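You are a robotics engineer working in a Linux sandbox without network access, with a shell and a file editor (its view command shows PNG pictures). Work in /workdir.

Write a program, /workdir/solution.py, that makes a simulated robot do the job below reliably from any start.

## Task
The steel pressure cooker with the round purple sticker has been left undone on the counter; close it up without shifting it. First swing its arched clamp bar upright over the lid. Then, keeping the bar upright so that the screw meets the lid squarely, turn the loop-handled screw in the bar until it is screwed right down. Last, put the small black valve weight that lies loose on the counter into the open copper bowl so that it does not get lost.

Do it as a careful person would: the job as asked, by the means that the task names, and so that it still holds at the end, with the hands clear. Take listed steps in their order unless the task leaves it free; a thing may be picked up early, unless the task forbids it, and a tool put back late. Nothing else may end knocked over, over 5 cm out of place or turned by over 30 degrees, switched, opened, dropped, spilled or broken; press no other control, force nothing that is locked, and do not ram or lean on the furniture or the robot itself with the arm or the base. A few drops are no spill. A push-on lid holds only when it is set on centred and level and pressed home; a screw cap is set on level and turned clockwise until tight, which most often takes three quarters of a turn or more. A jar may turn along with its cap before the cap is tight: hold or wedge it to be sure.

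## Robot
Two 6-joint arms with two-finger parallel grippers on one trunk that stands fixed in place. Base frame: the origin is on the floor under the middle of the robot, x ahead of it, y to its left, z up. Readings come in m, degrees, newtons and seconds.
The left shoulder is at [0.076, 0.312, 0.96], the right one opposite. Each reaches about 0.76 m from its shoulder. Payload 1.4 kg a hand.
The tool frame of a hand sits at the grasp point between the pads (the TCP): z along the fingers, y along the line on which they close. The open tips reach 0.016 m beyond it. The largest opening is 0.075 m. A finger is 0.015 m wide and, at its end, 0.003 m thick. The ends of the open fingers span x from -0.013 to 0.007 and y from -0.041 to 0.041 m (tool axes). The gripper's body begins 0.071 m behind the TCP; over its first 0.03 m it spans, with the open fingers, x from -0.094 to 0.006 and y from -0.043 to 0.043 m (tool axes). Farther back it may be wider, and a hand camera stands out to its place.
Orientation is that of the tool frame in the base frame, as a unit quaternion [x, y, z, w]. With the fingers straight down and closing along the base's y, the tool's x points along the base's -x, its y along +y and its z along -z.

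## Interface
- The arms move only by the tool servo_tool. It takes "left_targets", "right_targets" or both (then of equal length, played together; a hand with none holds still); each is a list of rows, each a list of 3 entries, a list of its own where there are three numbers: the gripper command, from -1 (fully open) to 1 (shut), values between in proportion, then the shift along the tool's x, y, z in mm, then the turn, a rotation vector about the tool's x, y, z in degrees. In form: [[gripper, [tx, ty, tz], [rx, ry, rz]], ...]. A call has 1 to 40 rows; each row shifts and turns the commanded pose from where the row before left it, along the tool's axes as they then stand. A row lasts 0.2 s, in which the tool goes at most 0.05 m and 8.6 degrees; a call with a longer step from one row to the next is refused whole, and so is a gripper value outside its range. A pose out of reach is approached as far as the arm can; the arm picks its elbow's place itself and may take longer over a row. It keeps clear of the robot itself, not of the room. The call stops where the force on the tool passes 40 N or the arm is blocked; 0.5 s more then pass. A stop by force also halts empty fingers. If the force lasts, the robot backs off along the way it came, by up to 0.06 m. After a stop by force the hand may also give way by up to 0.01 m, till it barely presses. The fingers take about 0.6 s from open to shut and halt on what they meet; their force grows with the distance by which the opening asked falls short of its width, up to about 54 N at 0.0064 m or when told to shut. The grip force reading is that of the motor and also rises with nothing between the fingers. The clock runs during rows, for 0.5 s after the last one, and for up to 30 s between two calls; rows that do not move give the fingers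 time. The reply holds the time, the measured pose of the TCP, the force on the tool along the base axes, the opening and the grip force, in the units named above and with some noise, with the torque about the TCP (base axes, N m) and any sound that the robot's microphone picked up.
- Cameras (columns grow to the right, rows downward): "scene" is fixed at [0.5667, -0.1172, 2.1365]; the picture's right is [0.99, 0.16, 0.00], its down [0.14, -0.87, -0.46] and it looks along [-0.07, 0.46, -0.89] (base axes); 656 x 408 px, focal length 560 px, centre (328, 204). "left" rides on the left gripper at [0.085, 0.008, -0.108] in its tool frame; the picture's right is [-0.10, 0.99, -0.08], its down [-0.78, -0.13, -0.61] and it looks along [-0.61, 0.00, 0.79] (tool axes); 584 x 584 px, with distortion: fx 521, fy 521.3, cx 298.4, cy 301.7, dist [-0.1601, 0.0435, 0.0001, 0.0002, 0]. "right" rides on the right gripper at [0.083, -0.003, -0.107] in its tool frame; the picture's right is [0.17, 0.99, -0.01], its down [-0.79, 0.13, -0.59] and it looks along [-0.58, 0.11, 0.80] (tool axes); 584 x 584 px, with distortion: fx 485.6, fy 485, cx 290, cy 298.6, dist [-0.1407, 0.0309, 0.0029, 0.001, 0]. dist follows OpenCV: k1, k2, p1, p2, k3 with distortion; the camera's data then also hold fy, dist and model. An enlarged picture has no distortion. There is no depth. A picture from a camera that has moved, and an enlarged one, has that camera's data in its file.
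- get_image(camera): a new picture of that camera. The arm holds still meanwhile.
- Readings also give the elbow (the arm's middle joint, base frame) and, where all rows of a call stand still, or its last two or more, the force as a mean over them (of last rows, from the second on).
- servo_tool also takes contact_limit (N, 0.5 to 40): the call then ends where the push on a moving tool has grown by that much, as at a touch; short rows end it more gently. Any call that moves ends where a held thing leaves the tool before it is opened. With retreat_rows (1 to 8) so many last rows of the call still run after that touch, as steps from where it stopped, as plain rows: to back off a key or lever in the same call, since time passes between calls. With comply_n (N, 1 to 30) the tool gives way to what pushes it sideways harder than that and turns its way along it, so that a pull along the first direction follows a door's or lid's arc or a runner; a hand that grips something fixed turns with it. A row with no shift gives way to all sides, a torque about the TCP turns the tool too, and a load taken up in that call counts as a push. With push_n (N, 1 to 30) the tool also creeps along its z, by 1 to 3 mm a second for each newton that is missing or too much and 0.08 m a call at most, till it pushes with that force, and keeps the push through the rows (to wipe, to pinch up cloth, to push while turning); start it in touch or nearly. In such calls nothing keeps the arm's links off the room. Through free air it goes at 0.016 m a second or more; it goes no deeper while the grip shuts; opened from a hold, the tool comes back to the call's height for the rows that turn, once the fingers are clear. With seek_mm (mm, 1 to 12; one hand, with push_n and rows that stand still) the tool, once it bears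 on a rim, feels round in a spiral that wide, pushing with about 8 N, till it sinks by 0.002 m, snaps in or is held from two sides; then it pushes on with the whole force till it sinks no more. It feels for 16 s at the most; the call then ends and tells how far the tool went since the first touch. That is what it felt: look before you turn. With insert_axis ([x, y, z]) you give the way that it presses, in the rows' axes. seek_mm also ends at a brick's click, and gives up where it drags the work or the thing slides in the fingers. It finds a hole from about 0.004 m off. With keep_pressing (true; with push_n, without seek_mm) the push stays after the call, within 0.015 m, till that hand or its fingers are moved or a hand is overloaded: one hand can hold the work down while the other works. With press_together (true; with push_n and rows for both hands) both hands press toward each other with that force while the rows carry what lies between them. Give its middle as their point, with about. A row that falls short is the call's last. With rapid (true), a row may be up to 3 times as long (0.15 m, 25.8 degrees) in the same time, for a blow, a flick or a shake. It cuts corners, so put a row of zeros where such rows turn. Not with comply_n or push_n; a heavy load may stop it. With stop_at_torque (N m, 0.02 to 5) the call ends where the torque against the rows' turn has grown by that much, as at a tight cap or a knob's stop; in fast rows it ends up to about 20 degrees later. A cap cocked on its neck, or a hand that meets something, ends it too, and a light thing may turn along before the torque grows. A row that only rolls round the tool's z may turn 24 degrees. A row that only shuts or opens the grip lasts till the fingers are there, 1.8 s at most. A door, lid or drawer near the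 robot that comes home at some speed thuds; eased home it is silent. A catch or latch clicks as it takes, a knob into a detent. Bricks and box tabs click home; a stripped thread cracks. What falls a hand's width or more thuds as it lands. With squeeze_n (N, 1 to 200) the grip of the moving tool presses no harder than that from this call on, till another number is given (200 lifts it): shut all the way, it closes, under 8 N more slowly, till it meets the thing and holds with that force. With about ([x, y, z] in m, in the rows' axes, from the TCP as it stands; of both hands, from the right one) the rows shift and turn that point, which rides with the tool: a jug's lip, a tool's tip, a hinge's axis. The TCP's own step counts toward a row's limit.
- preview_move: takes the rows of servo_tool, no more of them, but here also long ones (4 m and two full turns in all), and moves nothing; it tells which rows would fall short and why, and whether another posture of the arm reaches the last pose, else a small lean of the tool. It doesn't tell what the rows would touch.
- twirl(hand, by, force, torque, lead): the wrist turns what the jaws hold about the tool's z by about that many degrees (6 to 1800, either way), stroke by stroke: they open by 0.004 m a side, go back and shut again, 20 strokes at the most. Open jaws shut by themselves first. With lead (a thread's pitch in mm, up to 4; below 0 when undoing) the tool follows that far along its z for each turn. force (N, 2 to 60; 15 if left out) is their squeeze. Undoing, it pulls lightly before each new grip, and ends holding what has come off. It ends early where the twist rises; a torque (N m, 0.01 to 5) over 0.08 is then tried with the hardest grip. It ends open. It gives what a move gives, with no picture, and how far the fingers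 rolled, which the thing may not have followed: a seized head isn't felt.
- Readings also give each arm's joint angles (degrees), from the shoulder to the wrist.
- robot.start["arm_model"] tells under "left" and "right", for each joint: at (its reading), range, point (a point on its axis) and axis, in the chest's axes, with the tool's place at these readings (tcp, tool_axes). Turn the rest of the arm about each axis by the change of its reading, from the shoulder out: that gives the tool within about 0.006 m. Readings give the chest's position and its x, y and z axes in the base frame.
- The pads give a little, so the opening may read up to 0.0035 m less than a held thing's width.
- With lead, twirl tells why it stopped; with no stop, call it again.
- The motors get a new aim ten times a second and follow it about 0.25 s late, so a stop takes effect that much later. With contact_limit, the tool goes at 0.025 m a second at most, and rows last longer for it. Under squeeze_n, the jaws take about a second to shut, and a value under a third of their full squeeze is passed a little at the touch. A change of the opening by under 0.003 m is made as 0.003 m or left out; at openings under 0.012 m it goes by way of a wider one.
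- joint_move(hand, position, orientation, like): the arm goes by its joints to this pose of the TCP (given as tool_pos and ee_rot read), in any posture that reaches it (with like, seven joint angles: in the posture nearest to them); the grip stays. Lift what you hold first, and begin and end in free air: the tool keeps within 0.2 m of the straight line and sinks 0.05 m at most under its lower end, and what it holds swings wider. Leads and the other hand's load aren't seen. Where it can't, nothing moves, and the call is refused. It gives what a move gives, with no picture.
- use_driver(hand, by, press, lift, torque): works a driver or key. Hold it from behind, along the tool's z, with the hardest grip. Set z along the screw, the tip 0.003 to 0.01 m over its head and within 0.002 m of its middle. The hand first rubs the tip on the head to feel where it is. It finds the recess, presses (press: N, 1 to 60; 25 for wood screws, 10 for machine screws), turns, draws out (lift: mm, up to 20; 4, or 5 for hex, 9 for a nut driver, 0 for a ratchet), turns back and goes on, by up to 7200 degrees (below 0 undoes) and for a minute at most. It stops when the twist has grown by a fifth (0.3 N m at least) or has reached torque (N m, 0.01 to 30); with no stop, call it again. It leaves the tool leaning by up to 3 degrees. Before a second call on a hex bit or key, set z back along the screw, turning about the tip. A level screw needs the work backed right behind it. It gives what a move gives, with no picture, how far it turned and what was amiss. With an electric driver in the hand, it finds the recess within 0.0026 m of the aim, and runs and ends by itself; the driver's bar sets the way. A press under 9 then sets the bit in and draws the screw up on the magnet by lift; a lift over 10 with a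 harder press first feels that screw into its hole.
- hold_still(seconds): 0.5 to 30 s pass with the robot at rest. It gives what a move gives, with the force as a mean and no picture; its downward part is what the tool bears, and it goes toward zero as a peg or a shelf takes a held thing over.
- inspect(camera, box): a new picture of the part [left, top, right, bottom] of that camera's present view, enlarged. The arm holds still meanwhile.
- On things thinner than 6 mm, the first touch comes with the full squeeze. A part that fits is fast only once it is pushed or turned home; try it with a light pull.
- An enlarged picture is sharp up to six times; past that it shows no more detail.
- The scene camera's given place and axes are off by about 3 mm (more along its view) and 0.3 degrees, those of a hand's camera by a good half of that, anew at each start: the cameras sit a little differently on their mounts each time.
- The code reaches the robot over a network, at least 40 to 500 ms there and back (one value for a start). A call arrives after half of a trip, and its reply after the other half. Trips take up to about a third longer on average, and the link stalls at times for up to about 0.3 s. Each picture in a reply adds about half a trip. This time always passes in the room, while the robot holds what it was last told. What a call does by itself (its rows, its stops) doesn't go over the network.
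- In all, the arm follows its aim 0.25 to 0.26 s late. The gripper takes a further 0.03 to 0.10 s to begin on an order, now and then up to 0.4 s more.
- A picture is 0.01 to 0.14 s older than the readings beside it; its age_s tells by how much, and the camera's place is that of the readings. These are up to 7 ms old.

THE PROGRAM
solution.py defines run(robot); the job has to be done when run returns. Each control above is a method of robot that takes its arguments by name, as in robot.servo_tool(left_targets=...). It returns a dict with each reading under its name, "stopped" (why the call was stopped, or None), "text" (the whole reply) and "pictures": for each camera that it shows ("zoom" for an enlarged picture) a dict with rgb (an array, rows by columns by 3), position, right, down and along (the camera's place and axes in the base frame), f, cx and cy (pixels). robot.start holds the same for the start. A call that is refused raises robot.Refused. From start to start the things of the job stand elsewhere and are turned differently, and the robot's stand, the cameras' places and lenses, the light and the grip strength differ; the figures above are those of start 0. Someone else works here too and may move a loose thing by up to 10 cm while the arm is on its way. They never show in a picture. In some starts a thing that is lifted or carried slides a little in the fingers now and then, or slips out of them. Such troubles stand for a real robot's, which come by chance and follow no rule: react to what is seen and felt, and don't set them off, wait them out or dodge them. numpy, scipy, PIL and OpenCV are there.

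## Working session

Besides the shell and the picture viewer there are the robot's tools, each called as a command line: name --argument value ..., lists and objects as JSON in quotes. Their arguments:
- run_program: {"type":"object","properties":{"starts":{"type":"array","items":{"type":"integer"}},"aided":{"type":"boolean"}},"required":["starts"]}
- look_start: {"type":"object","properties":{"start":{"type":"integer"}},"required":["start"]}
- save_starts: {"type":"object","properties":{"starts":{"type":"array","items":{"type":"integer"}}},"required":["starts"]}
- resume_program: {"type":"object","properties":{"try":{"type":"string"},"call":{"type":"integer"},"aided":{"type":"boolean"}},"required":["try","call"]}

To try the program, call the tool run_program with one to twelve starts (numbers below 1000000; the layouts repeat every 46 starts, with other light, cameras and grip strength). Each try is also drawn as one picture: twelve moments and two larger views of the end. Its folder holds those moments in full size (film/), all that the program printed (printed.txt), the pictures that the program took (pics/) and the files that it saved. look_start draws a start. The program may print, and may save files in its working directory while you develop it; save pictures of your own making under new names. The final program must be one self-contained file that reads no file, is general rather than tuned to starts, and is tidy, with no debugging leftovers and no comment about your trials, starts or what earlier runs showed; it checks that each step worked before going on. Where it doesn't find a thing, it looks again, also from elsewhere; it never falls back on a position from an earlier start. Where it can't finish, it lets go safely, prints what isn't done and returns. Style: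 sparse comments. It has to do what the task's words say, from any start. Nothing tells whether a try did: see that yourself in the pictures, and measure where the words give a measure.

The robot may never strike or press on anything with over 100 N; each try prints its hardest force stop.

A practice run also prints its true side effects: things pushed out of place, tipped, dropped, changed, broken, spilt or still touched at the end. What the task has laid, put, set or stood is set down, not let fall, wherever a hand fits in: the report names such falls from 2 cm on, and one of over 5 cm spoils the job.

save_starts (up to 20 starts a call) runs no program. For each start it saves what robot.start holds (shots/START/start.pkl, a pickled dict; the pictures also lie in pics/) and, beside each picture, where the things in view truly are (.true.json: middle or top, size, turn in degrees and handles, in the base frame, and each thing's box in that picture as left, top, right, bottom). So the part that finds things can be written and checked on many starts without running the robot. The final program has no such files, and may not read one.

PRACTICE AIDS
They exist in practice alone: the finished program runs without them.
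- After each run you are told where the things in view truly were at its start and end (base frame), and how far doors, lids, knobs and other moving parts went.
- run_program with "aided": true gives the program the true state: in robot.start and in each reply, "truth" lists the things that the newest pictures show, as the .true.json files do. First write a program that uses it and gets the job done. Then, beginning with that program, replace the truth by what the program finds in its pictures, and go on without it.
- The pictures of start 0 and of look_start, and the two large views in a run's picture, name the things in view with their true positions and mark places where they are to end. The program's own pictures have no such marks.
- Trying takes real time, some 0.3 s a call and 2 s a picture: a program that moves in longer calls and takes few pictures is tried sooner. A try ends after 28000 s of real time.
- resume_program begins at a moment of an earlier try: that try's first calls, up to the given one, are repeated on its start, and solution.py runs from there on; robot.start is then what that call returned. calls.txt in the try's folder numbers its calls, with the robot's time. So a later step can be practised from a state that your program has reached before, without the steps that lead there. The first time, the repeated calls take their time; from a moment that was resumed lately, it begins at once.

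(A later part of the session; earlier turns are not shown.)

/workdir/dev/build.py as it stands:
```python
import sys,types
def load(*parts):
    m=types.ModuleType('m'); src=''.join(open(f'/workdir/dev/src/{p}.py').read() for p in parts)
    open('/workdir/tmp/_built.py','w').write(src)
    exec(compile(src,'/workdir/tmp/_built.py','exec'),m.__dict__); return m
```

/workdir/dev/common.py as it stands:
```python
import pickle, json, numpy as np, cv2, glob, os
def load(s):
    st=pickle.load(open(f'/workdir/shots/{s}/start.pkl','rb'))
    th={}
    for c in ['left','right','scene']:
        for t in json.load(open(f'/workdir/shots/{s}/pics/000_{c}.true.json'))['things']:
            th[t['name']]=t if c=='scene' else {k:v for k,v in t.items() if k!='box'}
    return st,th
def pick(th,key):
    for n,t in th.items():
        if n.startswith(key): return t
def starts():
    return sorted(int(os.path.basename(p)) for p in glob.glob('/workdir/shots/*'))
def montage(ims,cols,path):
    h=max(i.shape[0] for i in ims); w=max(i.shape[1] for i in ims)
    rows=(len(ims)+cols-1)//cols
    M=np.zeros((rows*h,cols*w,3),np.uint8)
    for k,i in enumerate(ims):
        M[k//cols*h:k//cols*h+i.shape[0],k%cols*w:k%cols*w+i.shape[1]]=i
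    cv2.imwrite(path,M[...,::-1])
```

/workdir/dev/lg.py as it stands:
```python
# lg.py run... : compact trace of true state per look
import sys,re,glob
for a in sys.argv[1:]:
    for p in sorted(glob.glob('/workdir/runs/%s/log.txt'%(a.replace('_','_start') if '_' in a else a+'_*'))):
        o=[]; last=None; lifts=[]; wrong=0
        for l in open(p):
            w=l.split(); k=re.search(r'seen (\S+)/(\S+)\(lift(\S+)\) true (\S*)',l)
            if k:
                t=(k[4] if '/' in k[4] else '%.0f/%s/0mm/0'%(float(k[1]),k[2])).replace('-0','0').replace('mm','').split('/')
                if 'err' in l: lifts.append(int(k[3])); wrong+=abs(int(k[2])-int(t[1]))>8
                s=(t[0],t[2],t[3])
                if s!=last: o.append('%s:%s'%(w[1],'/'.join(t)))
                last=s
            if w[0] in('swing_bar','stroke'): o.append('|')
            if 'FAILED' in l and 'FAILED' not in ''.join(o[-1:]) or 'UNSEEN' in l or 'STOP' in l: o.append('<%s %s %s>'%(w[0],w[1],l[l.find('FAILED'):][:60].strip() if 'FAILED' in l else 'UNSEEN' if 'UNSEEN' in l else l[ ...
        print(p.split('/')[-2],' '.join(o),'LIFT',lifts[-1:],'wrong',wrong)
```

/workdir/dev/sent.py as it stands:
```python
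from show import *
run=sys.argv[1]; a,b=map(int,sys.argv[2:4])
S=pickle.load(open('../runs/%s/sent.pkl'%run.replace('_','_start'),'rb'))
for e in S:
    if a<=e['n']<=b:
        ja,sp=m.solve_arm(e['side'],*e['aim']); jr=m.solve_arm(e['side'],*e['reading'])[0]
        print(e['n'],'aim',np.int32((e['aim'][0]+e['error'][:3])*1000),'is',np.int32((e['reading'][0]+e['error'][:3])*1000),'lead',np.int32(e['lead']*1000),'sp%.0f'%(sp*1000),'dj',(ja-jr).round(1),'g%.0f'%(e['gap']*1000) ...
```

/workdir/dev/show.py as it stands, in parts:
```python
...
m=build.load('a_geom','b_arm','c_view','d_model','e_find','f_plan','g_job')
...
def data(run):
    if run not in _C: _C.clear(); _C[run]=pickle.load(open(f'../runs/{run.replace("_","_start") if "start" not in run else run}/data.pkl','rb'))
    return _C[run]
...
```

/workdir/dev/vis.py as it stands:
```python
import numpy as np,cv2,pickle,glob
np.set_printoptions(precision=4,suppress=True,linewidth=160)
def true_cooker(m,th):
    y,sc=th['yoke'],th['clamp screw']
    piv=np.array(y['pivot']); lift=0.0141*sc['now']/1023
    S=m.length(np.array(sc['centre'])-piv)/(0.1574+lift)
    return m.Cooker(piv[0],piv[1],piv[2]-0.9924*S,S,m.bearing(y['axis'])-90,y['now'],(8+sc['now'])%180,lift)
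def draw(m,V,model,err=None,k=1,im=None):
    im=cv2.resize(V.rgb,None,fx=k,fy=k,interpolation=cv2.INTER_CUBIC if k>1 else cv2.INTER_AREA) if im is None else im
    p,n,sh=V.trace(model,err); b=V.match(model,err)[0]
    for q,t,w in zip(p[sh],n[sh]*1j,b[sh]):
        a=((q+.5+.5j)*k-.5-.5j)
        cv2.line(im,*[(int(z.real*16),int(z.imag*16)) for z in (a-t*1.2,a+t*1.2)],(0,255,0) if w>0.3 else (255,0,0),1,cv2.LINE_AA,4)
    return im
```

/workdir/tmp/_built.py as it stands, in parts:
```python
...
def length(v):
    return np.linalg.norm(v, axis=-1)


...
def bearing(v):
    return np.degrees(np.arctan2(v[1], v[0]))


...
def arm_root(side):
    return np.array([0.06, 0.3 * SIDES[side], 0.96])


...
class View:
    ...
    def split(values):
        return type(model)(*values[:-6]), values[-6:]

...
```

run_program --starts '[97,30,31,83,29,77,66,48,68,65]' --aided true

```text
start 97: the program ran to its end; ended at 367 s after 243 calls; force stops 0; side effects: none; picture: runs/022_start97/film.png
truly, at the start (base frame, m): yoke of the sixth steel pressure cooker from the l middle [0.517, -0.103, 0.936], turned to 70.0 degrees (shut 0.0, open 70.0); clamp screw of the sixth steel pressure cooker fro middle [0.449, -0.085, 0.961], turned to 1023.1 degrees (shut 0.0, open 1080.0); pressure cooker valve weight middle [0.675, -0.04, 0.831], turned 11.0 degrees; copper weighing bowl middle [0.621, 0.11, 0.845], turned -34.0 degrees; clamp spindle of the sixth steel pressure cooker f middle [0.493, -0.097, 0.945], slid to 0.0131 (shut 0.0, open 0.015); gift card middle [0.473, 0.542, 0.823], turned -8.0 degrees; steel pressure cooker middle [0.593, -0.123, 0.887], turned -105.0 degrees; pressure cooker lid middle [0.593, -0.123, 0.969], turned -105.0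 degrees; coin middle [0.644, 0.423, 0.823], turned 92.0 degrees; coin middle [0.68, 0.429, 0.823], turned -88.0 degrees; card reader enter key middle [0.669, 0.469, 0.845], slid to -0.0 (shut 0.0, open 0.002); card reader cancel key middle [0.664, 0.499, 0.845], slid to -0.0 (shut 0.0, open 0.002); card reader five key middle [0.696, 0.489, 0.85], slid to -0.0 (shut 0.0, open 0.002); top left unit drawer middle [0.608, 0.556, 0.711], slid to 0.0 (shut 0.0, open 0.437); card reader middle [0.733, 0.496, 0.847], turned -80.0 degrees; right stock cupboard door middle [0.459, -0.347, 0.463], turned to 0.0 degrees (shut 0.0, open 108.0)
truly, at the end (base frame, m): yoke of the sixth steel pressure cooker from the l middle [0.596, -0.122, 0.99], turned to 0.0 degrees (shut 0.0, open 70.0); clamp screw of the sixth steel pressure cooker fro middle [0.596, -0.122, 1.052], turned to 0.0 degrees (shut 0.0, open 1080.0); pressure cooker valve weight middle [0.636, 0.105, 0.832], turned -44.0 degrees; copper weighing bowl middle [0.62, 0.11, 0.845], turned -35.0 degrees; clamp spindle of the sixth steel pressure cooker f middle [0.596, -0.122, 1.004], slid to -0.0 (shut 0.0, open 0.015); pressure cooker lid middle [0.596, -0.122, 0.969], turned -106.0 degrees
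truly, parts that move: yoke of the sixth steel pressure cooker from the l turns from 0 (shut) to 70 (open) degrees: 70 at the start, -0 to 70 on the way, 0 at the end; clamp screw of the sixth steel pressure cooker fro turns from 0 (shut) to 1080 (open) degrees: 1023.1 at the start, -0 to 1023.1 on the way, 0 at the end; clamp spindle of the sixth steel pressure cooker f slides from 0 (shut) to 15 (open) mm: 13.1 at the start, -0 to 13.1 on the way, -0 at the end; card reader enter key slides from 0 (shut) to 2 (open) mm: -0 at the start, -0 to -0 on the way, -0 at the end; card reader cancel key slides from 0 (shut) to 2 (open) mm: -0 at the start, -0 to -0 on the way, -0 at the end; card reader five key slides from 0 (shut) to 2 (open) mm: -0 at the start, -0 to -0 on the way, -0 at the end; top left unit drawer slides from 0 (shut) to 437 (open) mm: 0 at the start, 0 to 0 on the way, 0 at the end; right stock cupboard door turns from 0 (shut) to 108 (open) degrees: 0 at the start, 0 to 0 on the way, 0 at the end
Trouble: stopped in row 1 (left hand): the held thing left the tool; the commanded pose is now the measured one
Done: the cooker is closed and the valve weight is in the bowl.
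END 0/0/3mm/-2 cpu 117

start 30: the program ran to its end; ended at 418 s after 264 calls; force stops 0; side effects: none; picture: runs/022_start30/film.png
truly, at the start (base frame, m): yoke of the sixth steel pressure cooker from the l middle [0.614, -0.031, 1.081], turned to 70.0 degrees (shut 0.0, open 70.0); clamp screw of the sixth steel pressure cooker fro middle [0.566, -0.096, 1.111], turned to 1023.1 degrees (shut 0.0, open 1080.0); pressure cooker valve weight middle [0.514, 0.208, 0.961], turned 94.0 degrees; copper weighing bowl middle [0.718, 0.385, 0.977], turned 43.0 degrees; left stock cupboard door middle [0.493, 0.23, 0.539], turned to 0.0 degrees (shut 0.0, open 108.0); right stock cupboard door middle [0.541, -0.241, 0.539], turned to 0.0 degrees (shut 0.0, open 108.0); clamp spindle of the sixth steel pressure cooker f middle [0.597, -0.054, 1.092], slid to 0.015 (shut 0.0, open 0.017)
truly, at the end (base frame, m): yoke of the sixth steel pressure cooker from the l middle [0.661, 0.044, 1.144], turned to 0.0 degrees (shut 0.0, open 70.0); clamp screw of the sixth steel pressure cooker fro middle [0.661, 0.044, 1.215], turned to 0.0 degrees (shut 0.0, open 1080.0); pressure cooker valve weight middle [0.744, 0.376, 0.962], turned -111.0 degrees; copper weighing bowl middle [0.717, 0.385, 0.977], turned 43.0 degrees
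truly, parts that move: yoke of the sixth steel pressure cooker from the l turns from 0 (shut) to 70 (open) degrees: 70 at the start, -0 to 70 on the way, 0 at the end; clamp screw of the sixth steel pressure cooker fro turns from 0 (shut) to 1080 (open) degrees: 1023.1 at the start, -0 to 1023.1 on the way, 0 at the end; left stock cupboard door turns from 0 (shut) to 108 (open) degrees: 0 at the start, 0 to 0 on the way, 0 at the end; right stock cupboard door turns from 0 (shut) to 108 (open) degrees: 0 at the start, 0 to 0 on the way, 0 at the end; clamp spindle of the sixth steel pressure cooker f slides from 0 (shut) to 17 (open) mm: 15 at the start, 0 to 15 on the way, -0 at the end; card reader enter key slides from 0 (shut) to 2 (open) mm: -0 at the start, -0 to -0 on the way, -0 at the end; card reader five key slides from 0 (shut) to 2 (open) mm: -0 at the start, -0 to -0 on the way, -0 at the end; card reader cancel key slides from 0 (shut) to 2 (open) mm: -0 at the start, -0 to -0 on the way, -0 at the end
Trouble: the weight is not where it was
Done: the cooker is closed and the valve weight is in the bowl.
END 0/0/7mm/-5 cpu 137

start 31: the program ran to its end; ended at 349 s after 222 calls; force stops 0; side effects: none; picture: runs/022_start31/film.png
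truly, at the start (base frame, m): yoke of the sixth steel pressure cooker from the l middle [0.484, -0.177, 0.972], turned to 70.0 degrees (shut 0.0, open 70.0); clamp screw of the sixth steel pressure cooker fro middle [0.446, -0.238, 0.998], turned to 1023.1 degrees (shut 0.0, open 1080.0); pressure cooker valve weight middle [0.405, 0.024, 0.865], turned 145.0 degrees; copper weighing bowl middle [0.659, 0.177, 0.879], turned 93.0 degrees; clamp spindle of the sixth steel pressure cooker f middle [0.471, -0.199, 0.981], slid to 0.0134 (shut 0.0, open 0.016); steel pressure cooker middle [0.527, -0.11, 0.922], turned -32.0 degrees; coin middle [0.587, 0.451, 0.857], turned -89.0 degrees; pressure cooker lid middle [0.527, -0.11, 1.006], turned -32.0 degrees; coin middle [0.624, 0.456, 0.857], turned -89.0 degrees; gift card middle [0.416, 0.576, 0.856], turned -9.0 degrees; card reader enter key middle [0.614, 0.497, 0.879], slid to -0.0 (shut 0.0, open 0.002); ink pad middle [0.701, -0.418, 0.863], turned -89.0 degrees; card reader cancel key middle [0.609, 0.528, 0.879], slid to -0.0 (shut 0.0, open 0.002); card reader five key middle [0.642, 0.517, 0.885], slid to -0.0 (shut 0.0, open 0.002); card reader middle [0.68, 0.523, 0.881], turned -81.0 degrees; shop scale tare button middle [0.775, 0.214, 0.916], slid to -0.0 (shut 0.0, open 0.002)
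truly, at the end (base frame, m): yoke of the sixth steel pressure cooker from the l middle [0.524, -0.111, 1.028], turned to 0.0 degrees (shut 0.0, open 70.0); clamp screw of the sixth steel pressure cooker fro middle [0.524, -0.111, 1.091], turned to -0.0 degrees (shut 0.0, open 1080.0); pressure cooker valve weight middle [0.662, 0.176, 0.866], turned -177.0 degrees; copper weighing bowl middle [0.658, 0.177, 0.879], turned 94.0 degrees; clamp spindle of the sixth steel pressure cooker f middle [0.524, -0.111, 1.041], slid to -0.0 (shut 0.0, open 0.016); pressure cooker lid middle [0.524, -0.111, 1.006], turned -32.0 degrees; steel pressure cooker middle [0.524, -0.111, 0.922], turned -32.0 degrees
truly, parts that move: yoke of the sixth steel pressure cooker from the l turns from 0 (shut) to 70 (open) degrees: 70 at the start, -0 to 70 on the way, 0 at the end; clamp screw of the sixth steel pressure cooker fro turns from 0 (shut) to 1080 (open) degrees: 1023.1 at the start, -0 to 1023.1 on the way, -0 at the end; clamp spindle of the sixth steel pressure cooker f slides from 0 (shut) to 16 (open) mm: 13.4 at the start, 0 to 13.4 on the way, -0 at the end; card reader enter key slides from 0 (shut) to 2 (open) mm: -0 at the start, -0 to -0 on the way, -0 at the end; card reader cancel key slides from 0 (shut) to 2 (open) mm: -0 at the start, -0 to -0 on the way, -0 at the end; card reader five key slides from 0 (shut) to 2 (open) mm: -0 at the start, -0 to -0 on the way, -0 at the end; shop scale tare button slides from 0 (shut) to 2 (open) mm: -0 at the start, -0 to -0 on the way, -0 at the end; right stock cupboard door turns from 0 (shut) to 108 (open) degrees: 0 at the start, 0 to 0 on the way, 0 at the end
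Done: the cooker is closed and the valve weight is in the bowl.
END 0/0/3mm/0 cpu 113

start 83: the program ran to its end; ended at 381 s after 233 calls; force stops 0; side effects: none; picture: runs/022_start83/film.png
truly, at the start (base frame, m): yoke of the sixth steel pressure cooker from the l middle [0.663, 0.094, 1.076], turned to 70.0 degrees (shut 0.0, open 70.0); clamp screw of the sixth steel pressure cooker fro middle [0.585, 0.075, 1.105], turned to 1023.1 degrees (shut 0.0, open 1080.0); pressure cooker valve weight middle [0.603, 0.324, 0.956], turned 112.0 degrees; copper weighing bowl middle [0.643, 0.457, 0.972], turned -21.0 degrees; coin middle [0.399, 0.644, 0.947], turned -87.0 degrees; card reader enter key middle [0.427, 0.701, 0.972], slid to -0.0 (shut 0.0, open 0.002); card reader cancel key middle [0.402, 0.725, 0.972], slid to -0.0 (shut 0.0, open 0.002); card reader five key middle [0.438, 0.737, 0.978], slid to -0.0 (shut 0.0, open 0.002); coin middle [0.511, 0.711, 0.947], turned 162.0 degrees; card reader middle [0.468, 0.769, 0.974], turned -43.0 degrees
truly, at the end (base frame, m): yoke of the sixth steel pressure cooker from the l middle [0.752, 0.12, 1.139], turned to 0.0 degrees (shut 0.0, open 70.0); clamp screw of the sixth steel pressure cooker fro middle [0.752, 0.12, 1.209], turned to 0.0 degrees (shut 0.0, open 1080.0); pressure cooker valve weight middle [0.656, 0.455, 0.958], turned 125.0 degrees; copper weighing bowl middle [0.643, 0.457, 0.972], turned -21.0 degrees; coin middle [0.399, 0.644, 0.947], turned -87.0 degrees; card reader enter key middle [0.427, 0.701, 0.972], slid to -0.0 (shut 0.0, open 0.002); card reader cancel key middle [0.402, 0.725, 0.972], slid to -0.0 (shut 0.0, open 0.002); card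 reader five key middle [0.438, 0.737, 0.978], slid to -0.0 (shut 0.0, open 0.002)
truly, parts that move: yoke of the sixth steel pressure cooker from the l turns from 0 (shut) to 70 (open) degrees: 70 at the start, -0 to 70 on the way, 0 at the end; clamp screw of the sixth steel pressure cooker fro turns from 0 (shut) to 1080 (open) degrees: 1023.1 at the start, -0 to 1023.1 on the way, 0 at the end; card reader enter key slides from 0 (shut) to 2 (open) mm: -0 at the start, -0 to -0 on the way, -0 at the end; card reader cancel key slides from 0 (shut) to 2 (open) mm: -0 at the start, -0 to -0 on the way, -0 at the end; card reader five key slides from 0 (shut) to 2 (open) mm: -0 at the start, -0 to -0 on the way, -0 at the end; clamp spindle of the sixth steel pressure cooker f slides from 0 (shut) to 17 (open) mm: 15 at the start, 0 to 15 on the way, -0 at the end; shop scale tare button slides from 0 (shut) to 2 (open) mm: -0 at the start, -0 to -0 on the way, -0 at the end
Done: the cooker is closed and the valve weight is in the bowl.
END 0/0/6mm/-5 cpu 123

start 29: the program ran to its end; ended at 366 s after 220 calls; force stops 0; side effects: pressure cooker valve weight was let fall 2 cm into its place; picture: runs/022_start29/film.png
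truly, at the start (base frame, m): yoke of the sixth steel pressure cooker from the l middle [0.621, 0.07, 0.999], turned to 70.0 degrees (shut 0.0, open 70.0); clamp screw of the sixth steel pressure cooker fro middle [0.564, 0.118, 1.026], turned to 1023.1 degrees (shut 0.0, open 1080.0); pressure cooker valve weight middle [0.687, 0.212, 0.889], turned -75.0 degrees; copper weighing bowl middle [0.782, 0.297, 0.904], turned -93.0 degrees; clamp spindle of the sixth steel pressure cooker f middle [0.601, 0.087, 1.009], slid to 0.0138 (shut 0.0, open 0.016); steel pressure cooker middle [0.684, 0.017, 0.948], turned -130.0 degrees; right stock cupboard door middle [0.545, -0.235, 0.501], turned to 0.0 degrees (shut 0.0, open 108.0); pressure cooker lid middle [0.684, 0.017, 1.035], turned -130.0 degrees; left stock cupboard door middle [0.537, 0.201, 0.501], turned to 0.0 degrees (shut 0.0, open 108.0)
truly, at the end (base frame, m): yoke of the sixth steel pressure cooker from the l middle [0.693, 0.013, 1.057], turned to 0.0 degrees (shut 0.0, open 70.0); clamp screw of the sixth steel pressure cooker fro middle [0.693, 0.013, 1.122], turned to -0.0 degrees (shut 0.0, open 1080.0); pressure cooker valve weight middle [0.791, 0.308, 0.89], turned 0.0 degrees; copper weighing bowl middle [0.78, 0.295, 0.904], turned -90.0 degrees
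truly, parts that move: yoke of the sixth steel pressure cooker from the l turns from 0 (shut) to 70 (open) degrees: 70 at the start, -0 to 70 on the way, 0 at the end; clamp screw of the sixth steel pressure cooker fro turns from 0 (shut) to 1080 (open) degrees: 1023.1 at the start, -0 to 1024.6 on the way, -0 at the end; clamp spindle of the sixth steel pressure cooker f slides from 0 (shut) to 16 (open) mm: 13.8 at the start, -0 to 13.8 on the way, -0 at the end; right stock cupboard door turns from 0 (shut) to 108 (open) degrees: 0 at the start, 0 to 0 on the way, 0 at the end; left stock cupboard door turns from 0 (shut) to 108 (open) degrees: 0 at the start, 0 to 0 on the way, 0 at the end; shop scale tare button slides from 0 (shut) to 2 (open) mm: -0 at the start, -0 to -0 on the way, -0 at the end; counter kettle bail turns from 0 (shut) to 70 (open) degrees: -0 at the start, -0 to -0 on the way, -0 at the end
Done: the cooker is closed and the valve weight is in the bowl.
END 0/0/10mm/-4 cpu 109

start 77: the program ran to its end; ended at 370 s after 229 calls; force stops 0; side effects: none; picture: runs/022_start77/film.png
truly, at the start (base frame, m): yoke of the sixth steel pressure cooker from the l middle [0.484, -0.177, 0.972], turned to 70.0 degrees (shut 0.0, open 70.0); clamp screw of the sixth steel pressure cooker fro middle [0.446, -0.238, 0.998], turned to 1023.1 degrees (shut 0.0, open 1080.0); pressure cooker valve weight middle [0.405, 0.024, 0.865], turned 145.0 degrees; copper weighing bowl middle [0.659, 0.177, 0.879], turned 93.0 degrees; clamp spindle of the sixth steel pressure cooker f middle [0.471, -0.199, 0.981], slid to 0.0134 (shut 0.0, open 0.016); steel pressure cooker middle [0.527, -0.11, 0.922], turned -32.0 degrees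; coin middle [0.587, 0.451, 0.857], turned -89.0 degrees; pressure cooker lid middle [0.527, -0.11, 1.006], turned -32.0 degrees; coin middle [0.624, 0.456, 0.857], turned -89.0 degrees; card reader enter key middle [0.614, 0.497, 0.879], slid to -0.0 (shut 0.0, open 0.002); ink pad middle [0.701, -0.418, 0.863], turned -89.0 degrees; guarantee card middle [0.675, -0.545, 0.857], turned 1.0 degrees; card reader middle [0.68, 0.523, 0.881], turned -81.0 degrees; shop scale tare button middle [0.775, 0.214, 0.916], slid to -0.0 (shut 0.0, open 0.002); right stock cupboard door middle [0.379, -0.332, 0.489], turned to 0.0 degrees (shut 0.0, open 108.0); red polishing bar middle [0.815, -0.147, 0.869], turned -92.0 degrees
truly, at the end (base frame, m): yoke of the sixth steel pressure cooker from the l middle [0.528, -0.112, 1.028], turned to 0.0 degrees (shut 0.0, open 70.0); clamp screw of the sixth steel pressure cooker fro middle [0.528, -0.112, 1.091], turned to -0.0 degrees (shut 0.0, open 1080.0); pressure cooker valve weight middle [0.666, 0.18, 0.866], turned -180.0 degrees; copper weighing bowl middle [0.657, 0.177, 0.879], turned 94.0 degrees; clamp spindle of the sixth steel pressure cooker f middle [0.528, -0.112, 1.041], slid to -0.0 (shut 0.0, open 0.016); pressure cooker lid middle [0.528, -0.112, 1.006], turned -28.0 degrees; steel pressure cooker middle [0.528, -0.112, 0.922], turned -28.0 degrees
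truly, parts that move: yoke of the sixth steel pressure cooker from the l turns from 0 (shut) to 70 (open) degrees: 70 at the start, -0 to 70 on the way, 0 at the end; clamp screw of the sixth steel pressure cooker fro turns from 0 (shut) to 1080 (open) degrees: 1023.1 at the start, -0 to 1024.3 on the way, -0 at the end; clamp spindle of the sixth steel pressure cooker f slides from 0 (shut) to 16 (open) mm: 13.4 at the start, 0 to 13.4 on the way, -0 at the end; card reader enter key slides from 0 (shut) to 2 (open) mm: -0 at the start, -0 to -0 on the way, -0 at the end; shop scale tare button slides from 0 (shut) to 2 (open) mm: -0 at the start, -0 to -0 on the way, -0 at the end; right stock cupboard door turns from 0 (shut) to 108 (open) degrees: 0 at the start, 0 to 0 on the way, 0 at the end; counter kettle bail turns from 0 (shut) to 70 (open) degrees: 0 at the start, 0 to 0 on the way, 0 at the end; left stock cupboard door turns from 0 (shut) to 108 (open) degrees: 0 at the start, 0 to 0 on the way, 0 at the end
Done: the cooker is closed and the valve weight is in the bowl.
END 0/0/2mm/3 cpu 115

start 66: the program ran to its end; ended at 416 s after 237 calls; force stops 0; side effects: pressure cooker valve weight was let fall 2 cm into its place; picture: runs/022_start66/film.png
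truly, at the start (base frame, m): yoke of the sixth steel pressure cooker from the l middle [0.479, 0.237, 1.096], turned to 70.0 degrees (shut 0.0, open 70.0); clamp screw of the sixth steel pressure cooker fro middle [0.422, 0.179, 1.126], turned to 1023.1 degrees (shut 0.0, open 1080.0); pressure cooker valve weight middle [0.52, 0.438, 0.974], turned 50.0 degrees; copper weighing bowl middle [0.729, 0.436, 0.99], turned 21.0 degrees; clamp spindle of the sixth steel pressure cooker f middle [0.459, 0.217, 1.106], slid to 0.0152 (shut 0.0, open 0.018); steel pressure cooker middle [0.544, 0.302, 1.039], turned -45.0 degrees; pressure cooker lid middle [0.544, 0.302, 1.135], turned -45.0 degrees
truly, at the end (base frame, m): yoke of the sixth steel pressure cooker from the l middle [0.54, 0.301, 1.16], turned to 0.0 degrees (shut 0.0, open 70.0); clamp screw of the sixth steel pressure cooker fro middle [0.54, 0.301, 1.232], turned to -0.0 degrees (shut 0.0, open 1080.0); pressure cooker valve weight middle [0.749, 0.416, 0.976], turned 58.0 degrees; copper weighing bowl middle [0.729, 0.436, 0.99], turned 21.0 degrees; pressure cooker lid middle [0.54, 0.301, 1.135], turned -44.0 degrees; steel pressure cooker middle [0.54, 0.301, 1.039], turned -44.0 degrees
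truly, parts that move: yoke of the sixth steel pressure cooker from the l turns from 0 (shut) to 70 (open) degrees: 70 at the start, -0 to 70 on the way, 0 at the end; clamp screw of the sixth steel pressure cooker fro turns from 0 (shut) to 1080 (open) degrees: 1023.1 at the start, -0 to 1023.1 on the way, -0 at the end; clamp spindle of the sixth steel pressure cooker f slides from 0 (shut) to 18 (open) mm: 15.2 at the start, 0 to 15.2 on the way, -0 at the end; shop scale tare button slides from 0 (shut) to 2 (open) mm: -0 at the start, -0 to -0 on the way, -0 at the end
Done: the cooker is closed and the valve weight is in the bowl.
END 0/0/4mm/0 cpu 117

start 48: the program ran to its end; ended at 363 s after 219 calls; force stops 0; side effects: none; picture: runs/022_start48/film.png
truly, at the start (base frame, m): yoke of the sixth steel pressure cooker from the l middle [0.618, -0.019, 0.979], turned to 70.0 degrees (shut 0.0, open 70.0); clamp screw of the sixth steel pressure cooker fro middle [0.556, -0.058, 1.006], turned to 1023.1 degrees (shut 0.0, open 1080.0); pressure cooker valve weight middle [0.741, 0.152, 0.87], turned -169.0 degrees; copper weighing bowl middle [0.802, 0.301, 0.885], turned 130.0 degrees; clamp spindle of the sixth steel pressure cooker f middle [0.596, -0.033, 0.989], slid to 0.0137 (shut 0.0, open 0.016); steel pressure cooker middle [0.688, 0.024, 0.928], turned -58.0 degrees; pressure cooker lid middle [0.688, 0.024, 1.014], turned -58.0 degrees; left stock cupboard door middle [0.533, 0.212, 0.486], turned to 0.0 degrees (shut 0.0, open 108.0); right stock cupboard door middle [0.576, -0.217, 0.486], turned to 0.0 degrees (shut 0.0, open 108.0)
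truly, at the end (base frame, m): yoke of the sixth steel pressure cooker from the l middle [0.686, 0.023, 1.036], turned to 0.0 degrees (shut 0.0, open 70.0); clamp screw of the sixth steel pressure cooker fro middle [0.686, 0.023, 1.101], turned to 0.0 degrees (shut 0.0, open 1080.0); pressure cooker valve weight middle [0.823, 0.096, 0.87], turned -165.0 degrees; copper weighing bowl middle [0.802, 0.301, 0.885], turned 130.0 degrees
truly, parts that move: yoke of the sixth steel pressure cooker from the l turns from 0 (shut) to 70 (open) degrees: 70 at the start, -0 to 70 on the way, 0 at the end; clamp screw of the sixth steel pressure cooker fro turns from 0 (shut) to 1080 (open) degrees: 1023.1 at the start, -0 to 1023.1 on the way, 0 at the end; clamp spindle of the sixth steel pressure cooker f slides from 0 (shut) to 16 (open) mm: 13.7 at the start, -0 to 13.7 on the way, -0 at the end; left stock cupboard door turns from 0 (shut) to 108 (open) degrees: 0 at the start, 0 to 0 on the way, 0 at the end; right stock cupboard door turns from 0 (shut) to 108 (open) degrees: 0 at the start, 0 to 0 on the way, 0 at the end; counter kettle bail turns from 0 (shut) to 70 (open) degrees: 0 at the start, 0 to 0 on the way, 0 at the end; shop scale tare button slides from 0 (shut) to 2 (open) mm: -0 at the start, -0 to -0 on the way, -0 at the end
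Trouble: the weight is not where it was
Trouble: neither arm can safely get at the work
Trouble: neither arm can safely get at the work
Trouble: neither arm can safely get at the work
Trouble: neither arm can safely get at the work
Not done: the cooker is closed, but the valve weight is not in the bowl.
END 0/0/2mm/0 cpu 142

start 68: the program ran to its end; ended at 499 s after 251 calls; force stops 0; side effects: none; picture: runs/022_start68/film.png
truly, at the start (base frame, m): yoke of the sixth steel pressure cooker from the l middle [0.52, -0.2, 1.099], turned to 70.0 degrees (shut 0.0, open 70.0); clamp screw of the sixth steel pressure cooker fro middle [0.444, -0.17, 1.129], turned to 1023.1 degrees (shut 0.0, open 1080.0); pressure cooker valve weight middle [0.656, -0.041, 0.976], turned -24.0 degrees; copper weighing bowl middle [0.669, 0.109, 0.993], turned -160.0 degrees; clamp spindle of the sixth steel pressure cooker f middle [0.493, -0.189, 1.109], slid to 0.0153 (shut 0.0, open 0.018); top left unit drawer middle [0.588, 0.554, 0.835], slid to 0.0 (shut 0.0, open 0.512); steel pressure cooker middle [0.606, -0.234, 1.041], turned -112.0 degrees; pressure cooker lid middle [0.606, -0.234, 1.138], turned -112.0 degrees
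truly, at the end (base frame, m): yoke of the sixth steel pressure cooker from the l middle [0.608, -0.233, 1.163], turned to 0.0 degrees (shut 0.0, open 70.0); clamp screw of the sixth steel pressure cooker fro middle [0.608, -0.233, 1.235], turned to 0.0 degrees (shut 0.0, open 1080.0); pressure cooker valve weight middle [0.674, 0.107, 0.978], turned -10.0 degrees; copper weighing bowl middle [0.667, 0.109, 0.993], turned -159.0 degrees; clamp spindle of the sixth steel pressure cooker f middle [0.608, -0.233, 1.178], slid to -0.0 (shut 0.0, open 0.018); pressure cooker lid middle [0.608, -0.233, 1.138], turned -113.0 degrees; steel pressure cooker middle [0.608, -0.233, 1.041], turned -113.0 degrees; coin middle [0.636, 0.401, 0.967], turned -86.0 degrees
truly, parts that move: yoke of the sixth steel pressure cooker from the l turns from 0 (shut) to 70 (open) degrees: 70 at the start, -0 to 70 on the way, 0 at the end; clamp screw of the sixth steel pressure cooker fro turns from 0 (shut) to 1080 (open) degrees: 1023.1 at the start, -0 to 1023.1 on the way, 0 at the end; clamp spindle of the sixth steel pressure cooker f slides from 0 (shut) to 18 (open) mm: 15.3 at the start, 0 to 15.3 on the way, -0 at the end; top left unit drawer slides from 0 (shut) to 512 (open) mm: 0 at the start, 0 to 0 on the way, 0 at the end; counter kettle bail turns from 0 (shut) to 70 (open) degrees: -0 at the start, -0 to -0 on the way, -0 at the end; shop scale tare button slides from 0 (shut) to 2 (open) mm: -0 at the start, -0 to -0 on the way, -0 at the end
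Done: the cooker is closed and the valve weight is in the bowl.
END 0/0/2mm/-2 cpu 130

start 65: the program ran to its end; ended at 437 s after 275 calls; force stops 0; side effects: pressure cooker valve weight was let fall 2 cm into its place; picture: runs/022_start65/film.png
truly, at the start (base frame, m): yoke of the sixth steel pressure cooker from the l middle [0.595, -0.06, 1.059], turned to 70.0 degrees (shut 0.0, open 70.0); clamp screw of the sixth steel pressure cooker fro middle [0.517, -0.063, 1.088], turned to 1023.1 degrees (shut 0.0, open 1080.0); pressure cooker valve weight middle [0.753, 0.107, 0.943], turned 4.0 degrees; copper weighing bowl middle [0.778, 0.231, 0.958], turned -132.0 degrees; clamp spindle of the sixth steel pressure cooker f middle [0.567, -0.061, 1.07], slid to 0.0146 (shut 0.0, open 0.017); right stock cupboard door middle [0.54, -0.315, 0.533], turned to 0.0 degrees (shut 0.0, open 108.0); left stock cupboard door middle [0.5, 0.144, 0.533], turned to 0.0 degrees (shut 0.0, open 108.0)
truly, at the end (base frame, m): yoke of the sixth steel pressure cooker from the l middle [0.685, -0.052, 1.121], turned to 0.0 degrees (shut 0.0, open 70.0); clamp screw of the sixth steel pressure cooker fro middle [0.685, -0.052, 1.189], turned to 0.0 degrees (shut 0.0, open 1080.0); pressure cooker valve weight middle [0.792, 0.259, 0.945], turned -172.0 degrees; copper weighing bowl middle [0.774, 0.232, 0.959], turned -132.0 degrees; clamp spindle of the sixth steel pressure cooker f middle [0.685, -0.052, 1.135], slid to -0.0 (shut 0.0, open 0.017)
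truly, parts that move: yoke of the sixth steel pressure cooker from the l turns from 0 (shut) to 70 (open) degrees: 70 at the start, -0 to 70 on the way, 0 at the end; clamp screw of the sixth steel pressure cooker fro turns from 0 (shut) to 1080 (open) degrees: 1023.1 at the start, -0 to 1023.1 on the way, 0 at the end; clamp spindle of the sixth steel pressure cooker f slides from 0 (shut) to 17 (open) mm: 14.6 at the start, 0 to 14.6 on the way, -0 at the end; right stock cupboard door turns from 0 (shut) to 108 (open) degrees: 0 at the start, 0 to 0 on the way, 0 at the end; left stock cupboard door turns from 0 (shut) to 108 (open) degrees: 0 at the start, 0 to 0 on the way, 0 at the end; counter kettle bail turns from 0 (shut) to 70 (open) degrees: -0 at the start, -0 to -0 on the way, -0 at the end; shop scale tare button slides from 0 (shut) to 2 (open) mm: -0 at the start, -0 to -0 on the way, -0 at the end
Done: the cooker is closed and the valve weight is in the bowl.
END 0/0/6mm/-6 cpu 132
```

```bash
cd /workdir/dev; export OMP_NUM_THREADS=1 OPENBLAS_NUM_THREADS=1; sed -n '/spot_weight/,$p' ../runs/022_start48/log.txt | head -20 | cut -c1-140; cat > t57.py <<'E'
from show import *
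import sys
last=None
for d in data(sys.argv[1]):
    w=d['truth'].get('pressure cooker valve',{})
    if w.get('centre')!=last: print(d['n'],d['tag'],w.get('centre'),w.get('n')); last=w.get('centre')
E
python3 t57.py 022_48; python3 sent.py 022_48 180 200; python3 lg.py 022
```

```text
 spot_weight 193  sup 0.82 [0.742, 0.15, 0.863, 0.959, -0.06, 0.0] true [0.741, 0.152, 0.87] 0 
 plan_fetch 193  left 55 
 plan_fetch 193  right 8290 
  travel 195  left [4, 48, 73, -5, 73, 59] gap 0.0 
  align 196  err [-6, -3, 10] [-3, -16, 2] sup 0.84 Weight 
  align 200  err [-6, -3, 10] [-3, -16, 2] sup 0.07 Weight UNSEEN 
 pull 201  left [5, 50, 74, -7, 74, 59] gap 0.0 FAILED the weight is not where it was
stow_weight 201  FAILED the weight is not where it was
 travel 202  left [5, -45, 110, 49, 90, 0] gap 0.0 
 spot_bowl 205  sup 0.70 [0.802, 0.3, 0.863, 0.959, 0.006, -0.003] 
 spot_weight 207  sup 0.80 [0.823, 0.094, 0.863, 0.959, -0.048, 0.0] true [0.823, 0.096, 0.87] 0 
 plan_fetch 207  left 1700 
 plan_fetch 207  right 12159 
stow_weight 207  FAILED neither arm can safely get at the work
 spot_bowl 209  sup 0.71 [0.802, 0.3, 0.863, 0.959, 0.006, -0.003] 
 spot_weight 211  sup 0.80 [0.823, 0.094, 0.863, 0.959, -0.051, 0.0] true [0.823, 0.096, 0.87] 0 
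 plan_fetch 211  left 1700 
 plan_fetch 211  right 12161 
stow_weight 211  FAILED neither arm can safely get at the work
 spot_bowl 213  sup 0.67 [0.801, 0.299, 0.863, 0.959, -0.002, -0.002] 
0  [0.741, 0.152, 0.87] 0
200 stow_weight/pull/align [0.823, 0.096, 0.87] 200
181 aim [ 641   25 1104] is [ 641   26 1108] lead [0 0 0] sp83 dj [ 0.2  0.3  0.2 -0.5  0.3 -0.1] g6
182 aim [ 606   27 1101] is [ 608   26 1094] lead [ 0  0 -2] sp112 dj [ 0.  -0.7  0.  -0.2  0.1 -0. ] g6
183 aim [ 603    2 1109] is [ 601    4 1114] lead [-1  0  5] sp98 dj [ 0.2  1.  -1.   0.8  0.3  0. ] g6
184 aim [ 605    0 1100] is [ 603    1 1099] lead [ 1 -1 -3] sp98 dj [ 0.1  0.7 -0.8 -0.4  0.3  0.1] g6
185 aim [ 606    0 1103] is [ 603    1 1102] lead [ 1 -2  0] sp97 dj [ 0.   0.7 -1.2  0.4  0.2  0.1] g6
188 aim [ 237  162 1170] is [ 237  162 1172] lead [0 0 0] sp171 dj [-0.3  0.3 -0.   0.6 -0.4 -0.6] g6
194 aim [ 237  162 1170] is [ 238  162 1172] lead [0 0 0] sp171 dj [-0.   0.1  0.1  0.5 -0.2 -0.1] g0
195 aim [690 164 940] is [690 163 950] lead [0 0 0] sp67 dj [-0.1  1.   0.1 -0.2 -0.4  0.2] g0
197 aim [717 152 923] is [716 154 927] lead [0 0 0] sp47 dj [ 0.2  0.7 -0.6  0.1  0.3  0.5] g0
198 aim [718 151 920] is [718 153 926] lead [ 1 -1 -3] sp46 dj [ 0.3  0.7 -0.3 -0.2  0.5  0.4] g0
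199 aim [718 150 918] is [719 152 924] lead [ 0 -2 -4] sp46 dj [ 0.3  0.5  0.2 -0.5  0.5  0.4] g0
022_start29 14:70/1023/0/0 27:66/1022/9/-3 29:38/1020/9/-2 31:23/1020/9/-2 33:7/1019/9/-2 35:0/1019/9/-2 37:0/1019/12/-2 43:2/1019/9/-2 | <STOP 0 TIP [7, 1, 0]> 63:0/927/9/-2 | | | | 151:0/201/10/-3 | 174:0/0/10/-4 | LIFT [97] wrong 0
022_start30 15:70/1023/0/0 32:70/1014/2/4 34:60/1013/3/2 36:38/1014/4/1 38:20/1014/4/1 40:6/1015/5/0 42:1/1016/5/0 44:0/1016/5/0 | | | | | | | 202:0/0/5/-1 205:0/0/5/-2 208:0/0/7/-5 | <align 226 UNSEEN> <pick 227 FAILED the weight is not where it was> LIFT [55] wrong 4
022_start31 14:70/1023/0/0 27:70/1000/2/5 29:58/1000/2/3 31:38/1000/2/1 33:20/1000/2/1 35:7/1000/2/1 37:2/1000/2/1 39:0/1000/2/1 | 66:0/912/3/0 | | | | | | LIFT [91] wrong 1
022_start48 14:70/1023/0/0 23:70/997/1/3 25:60/993/1/3 27:38/993/1/3 29:21/993/2/1 31:7/993/2/1 33:2/993/2/1 35:0/993/2/1 | | | 96:1/634/2/1 107:0/553/2/1 | | 141:1/273/2/1 152:0/188/2/1 | 177:0/0/2/0 | <align 200 UNSEEN> <pull 201 FAILED the weight is not where it was> LIFT [97] wrong 0
022_start65 14:70/1023/0/0 27:67/1023/1/-1 29:38/1022/1/0 31:21/1022/1/0 33:8/1022/1/0 35:2/1022/1/0 37:0/1022/1/0 | | | | | | 162:1/253/1/0 173:0/171/1/0 | 202:0/0/2/-2 205:0/0/6/-6 | LIFT [98] wrong 0
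022_start66 14:70/1023/0/0 25:70/999/1/2 27:57/999/1/2 29:39/999/4/1 31:20/999/4/1 33:7/999/4/1 35:2/1000/4/1 37:0/1000/4/1 | | | | | | | 195:0/0/4/0 | LIFT [98] wrong 0
022_start68 15:70/1023/0/0 26:70/1023/1/0 28:58/1023/1/-1 30:39/1022/1/0 32:22/1021/1/0 34:8/1020/1/0 36:2/1020/1/0 38:0/1020/1/0 | | | | 109:0/624/1/-1 | | 152:1/261/1/-1 163:0/177/1/-1 | 190:0/0/2/-2 | LIFT [97] wrong 1
022_start77 14:70/1023/0/0 26:67/1024/1/-1 28:42/1024/1/-1 30:20/1024/1/1 32:4/1024/4/4 34:2/1024/4/4 36:0/1024/3/4 42:0/1023/2/4 | <STOP 0 TIP [23, -9, 0]> | | | | | 163:0/167/2/3 | | LIFT [97] wrong 1
022_start83 14:70/1023/0/0 26:70/1018/0/1 28:57/1018/0/1 30:40/1018/0/1 32:22/1018/0/1 34:8/1018/0/1 36:3/1018/0/1 38:0/1018/0/1 44:8/1018/0/1 | | 64:7/978/0/1 75:0/908/0/1 | 86:1/805/0/1 97:0/735/0/1 | 108:4/617/0/1 119:0/550/0/1 | | | 172:1/82/0/1 182:0/20/0/1 191:0/0/3/-2 194:0/0/6/-5 | LIFT [98] wrong 0
022_start97 14:70/1023/0/0 24:70/1023/0/1 26:65/1023/2/-1 28:37/1023/2/-1 30:21/1022/2/-1 32:8/1022/2/-1 34:1/1022/2/-1 36:0/1022/2/-1 | | | 88:0/806/2/-2 | | | | 180:0/84/3/-2 | <STOP 237 stopped in row 1 (left hand): the held thing left the tool; t> <place 237 FAILED stopped in row 1 (left hand): the held thing left the> LIFT [97] wrong 0
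```

View /workdir/runs/022_start48/film.png

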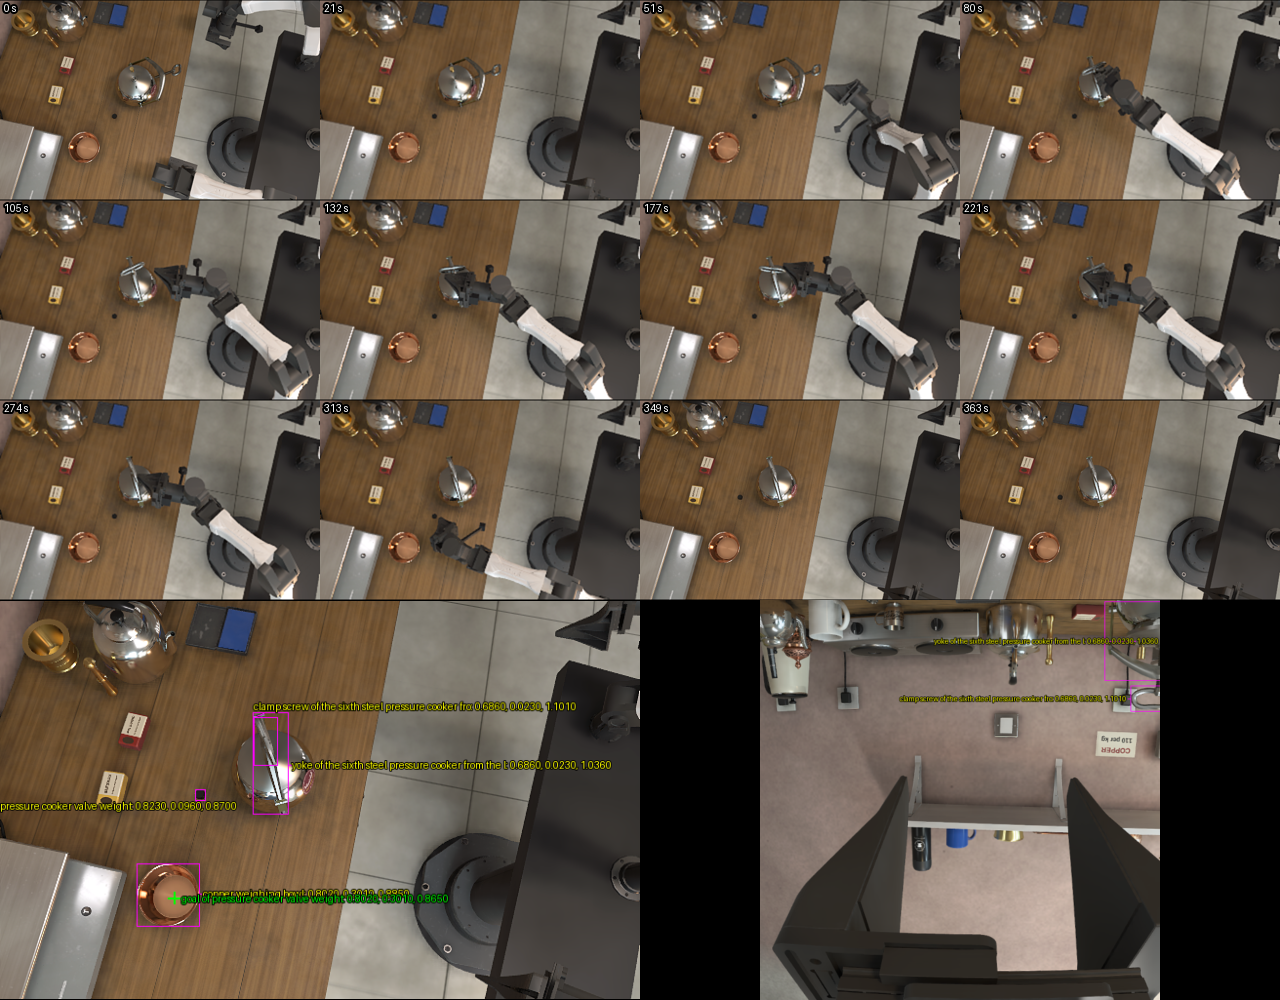

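```bash
cd /workdir/dev; export OMP_NUM_THREADS=1 OPENBLAS_NUM_THREADS=1; cat > t58.py <<'E'
from show import *
from multiprocessing import Pool
def work(run):
    last=None; out=[]; any_=False
    for d in data(run):
        w=d['truth'].get('pressure cooker valve',{}).get('centre'); any_|='pick' in d['tag'] or 'pull' in d['tag']
        if w is None: continue
        w=np.array(w)
        if last is not None and m.length(w-last)>.02 and not out and abs(w[2]-last[2])<.004 and 'align' in d['tag']+'' and 'place' not in d['tag']:
            out.append((last,w,d['tag']))
        if last is not None and m.length(w-last)>.02 and not out: out.append(None) if 'place' in d['tag'] else out.append((last,w,d['tag']))
        last=w
    return run,any_,out
if __name__=='__main__':
    runs=[p.split('/')[2] for p in sorted(glob.glob('../runs/0*/data.pkl')) if p.split('/')[2]>'016']
    R=Pool(2).map(work,runs,1); seen=set(); dist=lambda p:min(m.length((p-m.arm_root(k))[:2]) for k in m.SIDES)
    print('starts',len({r[0].split('start')[1] for r in R if r[1]}))
    for run,a,o in R:
        if o and o[0] is not None:
            p,q,t=o[0]; print(run,p[:2],q[:2],'move %.0f dir %.0f d %.0f->%.0f'%(m.length(q-p)*1000,m.bearing(q-p),dist(p)*1000,dist(q)*1000),t[-18:])
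E
python3 t58.py; python3 t22.py | head -1
```

```text
starts 54
017_start19 [0.753 0.107] [0.739 0.047] move 62 dir -103 d 719->725 t/carry/pick/align
017_start23 [0.753 0.052] [0.274 0.223] move 549 dir 160 d 736->227 w_weight/spot_bowl
017_start42 [0.751 0.469] [0.771 0.466] move 20 dir -9 d 711->730 w_weight/spot_bowl
017_start5 [ 0.675 -0.04 ] [ 0.736 -0.079] move 72 dir -33 d 668->711 t/carry/pick/align
017_start6 [0.399 0.086] [0.377 0.167] move 84 dir 105 d 401->344 t/carry/pick/align
017_start74 [0.332 0.519] [0.369 0.478] move 55 dir -48 d 349->357 t/carry/pick/align
018_start17 [0.693 0.063] [0.639 0.023] move 67 dir -143 d 676->642 t/carry/pick/align
018_start19 [0.753 0.107] [0.684 0.163] move 89 dir 141 d 719->639 w_weight/spot_bowl
018_start2 [0.741 0.152] [0.687 0.165] move 56 dir 166 d 697->641 w_weight/spot_bowl
018_start22 [ 0.656 -0.041] [ 0.612 -0.011] move 53 dir 146 d 650->623 w_weight/spot_bowl
018_start23 [0.751 0.052] [0.668 0.114] move 104 dir 143 d 734->636 w_weight/spot_bowl
018_start42 [0.751 0.469] [0.697 0.47 ] move 54 dir 179 d 711->659 w_weight/spot_bowl
019_start11 [0.333 0.55 ] [0.391 0.545] move 58 dir -5 d 370->412 t/carry/pick/align
019_start13 [0.675 0.193] [0.747 0.185] move 72 dir -6 d 624->697 t/carry/pick/align
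019_start18 [0.605 0.178] [0.661 0.188] move 57 dir 10 d 558->611 t/carry/pick/align
019_start21 [0.598 0.139] [0.613 0.085] move 56 dir -74 d 562->593 t/carry/pick/align
020_start51 [ 0.675 -0.04 ] [0.714 0.024] move 75 dir 59 d 668->710 t/carry/pick/align
020_start53 [0.589 0.103] [0.622 0.063] move 52 dir -50 d 564->610 t/carry/pick/align
020_start55 [0.332 0.531] [0.276 0.497] move 66 dir -149 d 357->292 t/carry/pick/align
021_start29 [0.687 0.212] [0.748 0.198] move 63 dir -13 d 633->696 t/carry/pick/align
021_start51 [ 0.675 -0.04 ] [0.674 0.027] move 67 dir 91 d 668->672 t/carry/pick/align
021_start83 [0.603 0.324] [0.544 0.31 ] move 61 dir -167 d 544->484 t/carry/pick/align
021_start97 [ 0.675 -0.04 ] [ 0.658 -0.057] move 24 dir -135 d 668->645 w_weight/spot_bowl
022_start30 [0.514 0.208] [0.575 0.129] move 100 dir -52 d 463->543 t/carry/pick/align
022_start48 [0.741 0.152] [0.823 0.096] move 99 dir -34 d 697->790 _weight/pull/align
022_start65 [0.753 0.107] [0.683 0.163] move 90 dir 141 d 719->638 w_weight/spot_bowl
022_start68 [ 0.656 -0.041] [ 0.619 -0.017] move 44 dir 147 d 650->627 w_weight/spot_bowl
[(23, 734), (19, 719), (42, 711), (2, 697), (17, 676), (5, 668), (36, 658), (22, 650), (39, 636), (35, 635), (29, 633), (3, 630), (13, 624), (40, 621), (32, 614), (24, 598), (45, 579), (12, 576), (7, 564), (21, 562), (44, 561), (4, 559), (18, 558), (43, 558), (25, 555), (37, 544), (14, 521), (16, 510), (27, 503), (33, 501), (26, 500), (10, 481), (20, 480), (34, 479), (41, 479), (0, 465), (30, 463), (15, 463), (38, 452), (31, 442), (8, 424), (6, 412), (1, 396), (11, 370), (9, 357), (28, 349)]
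```

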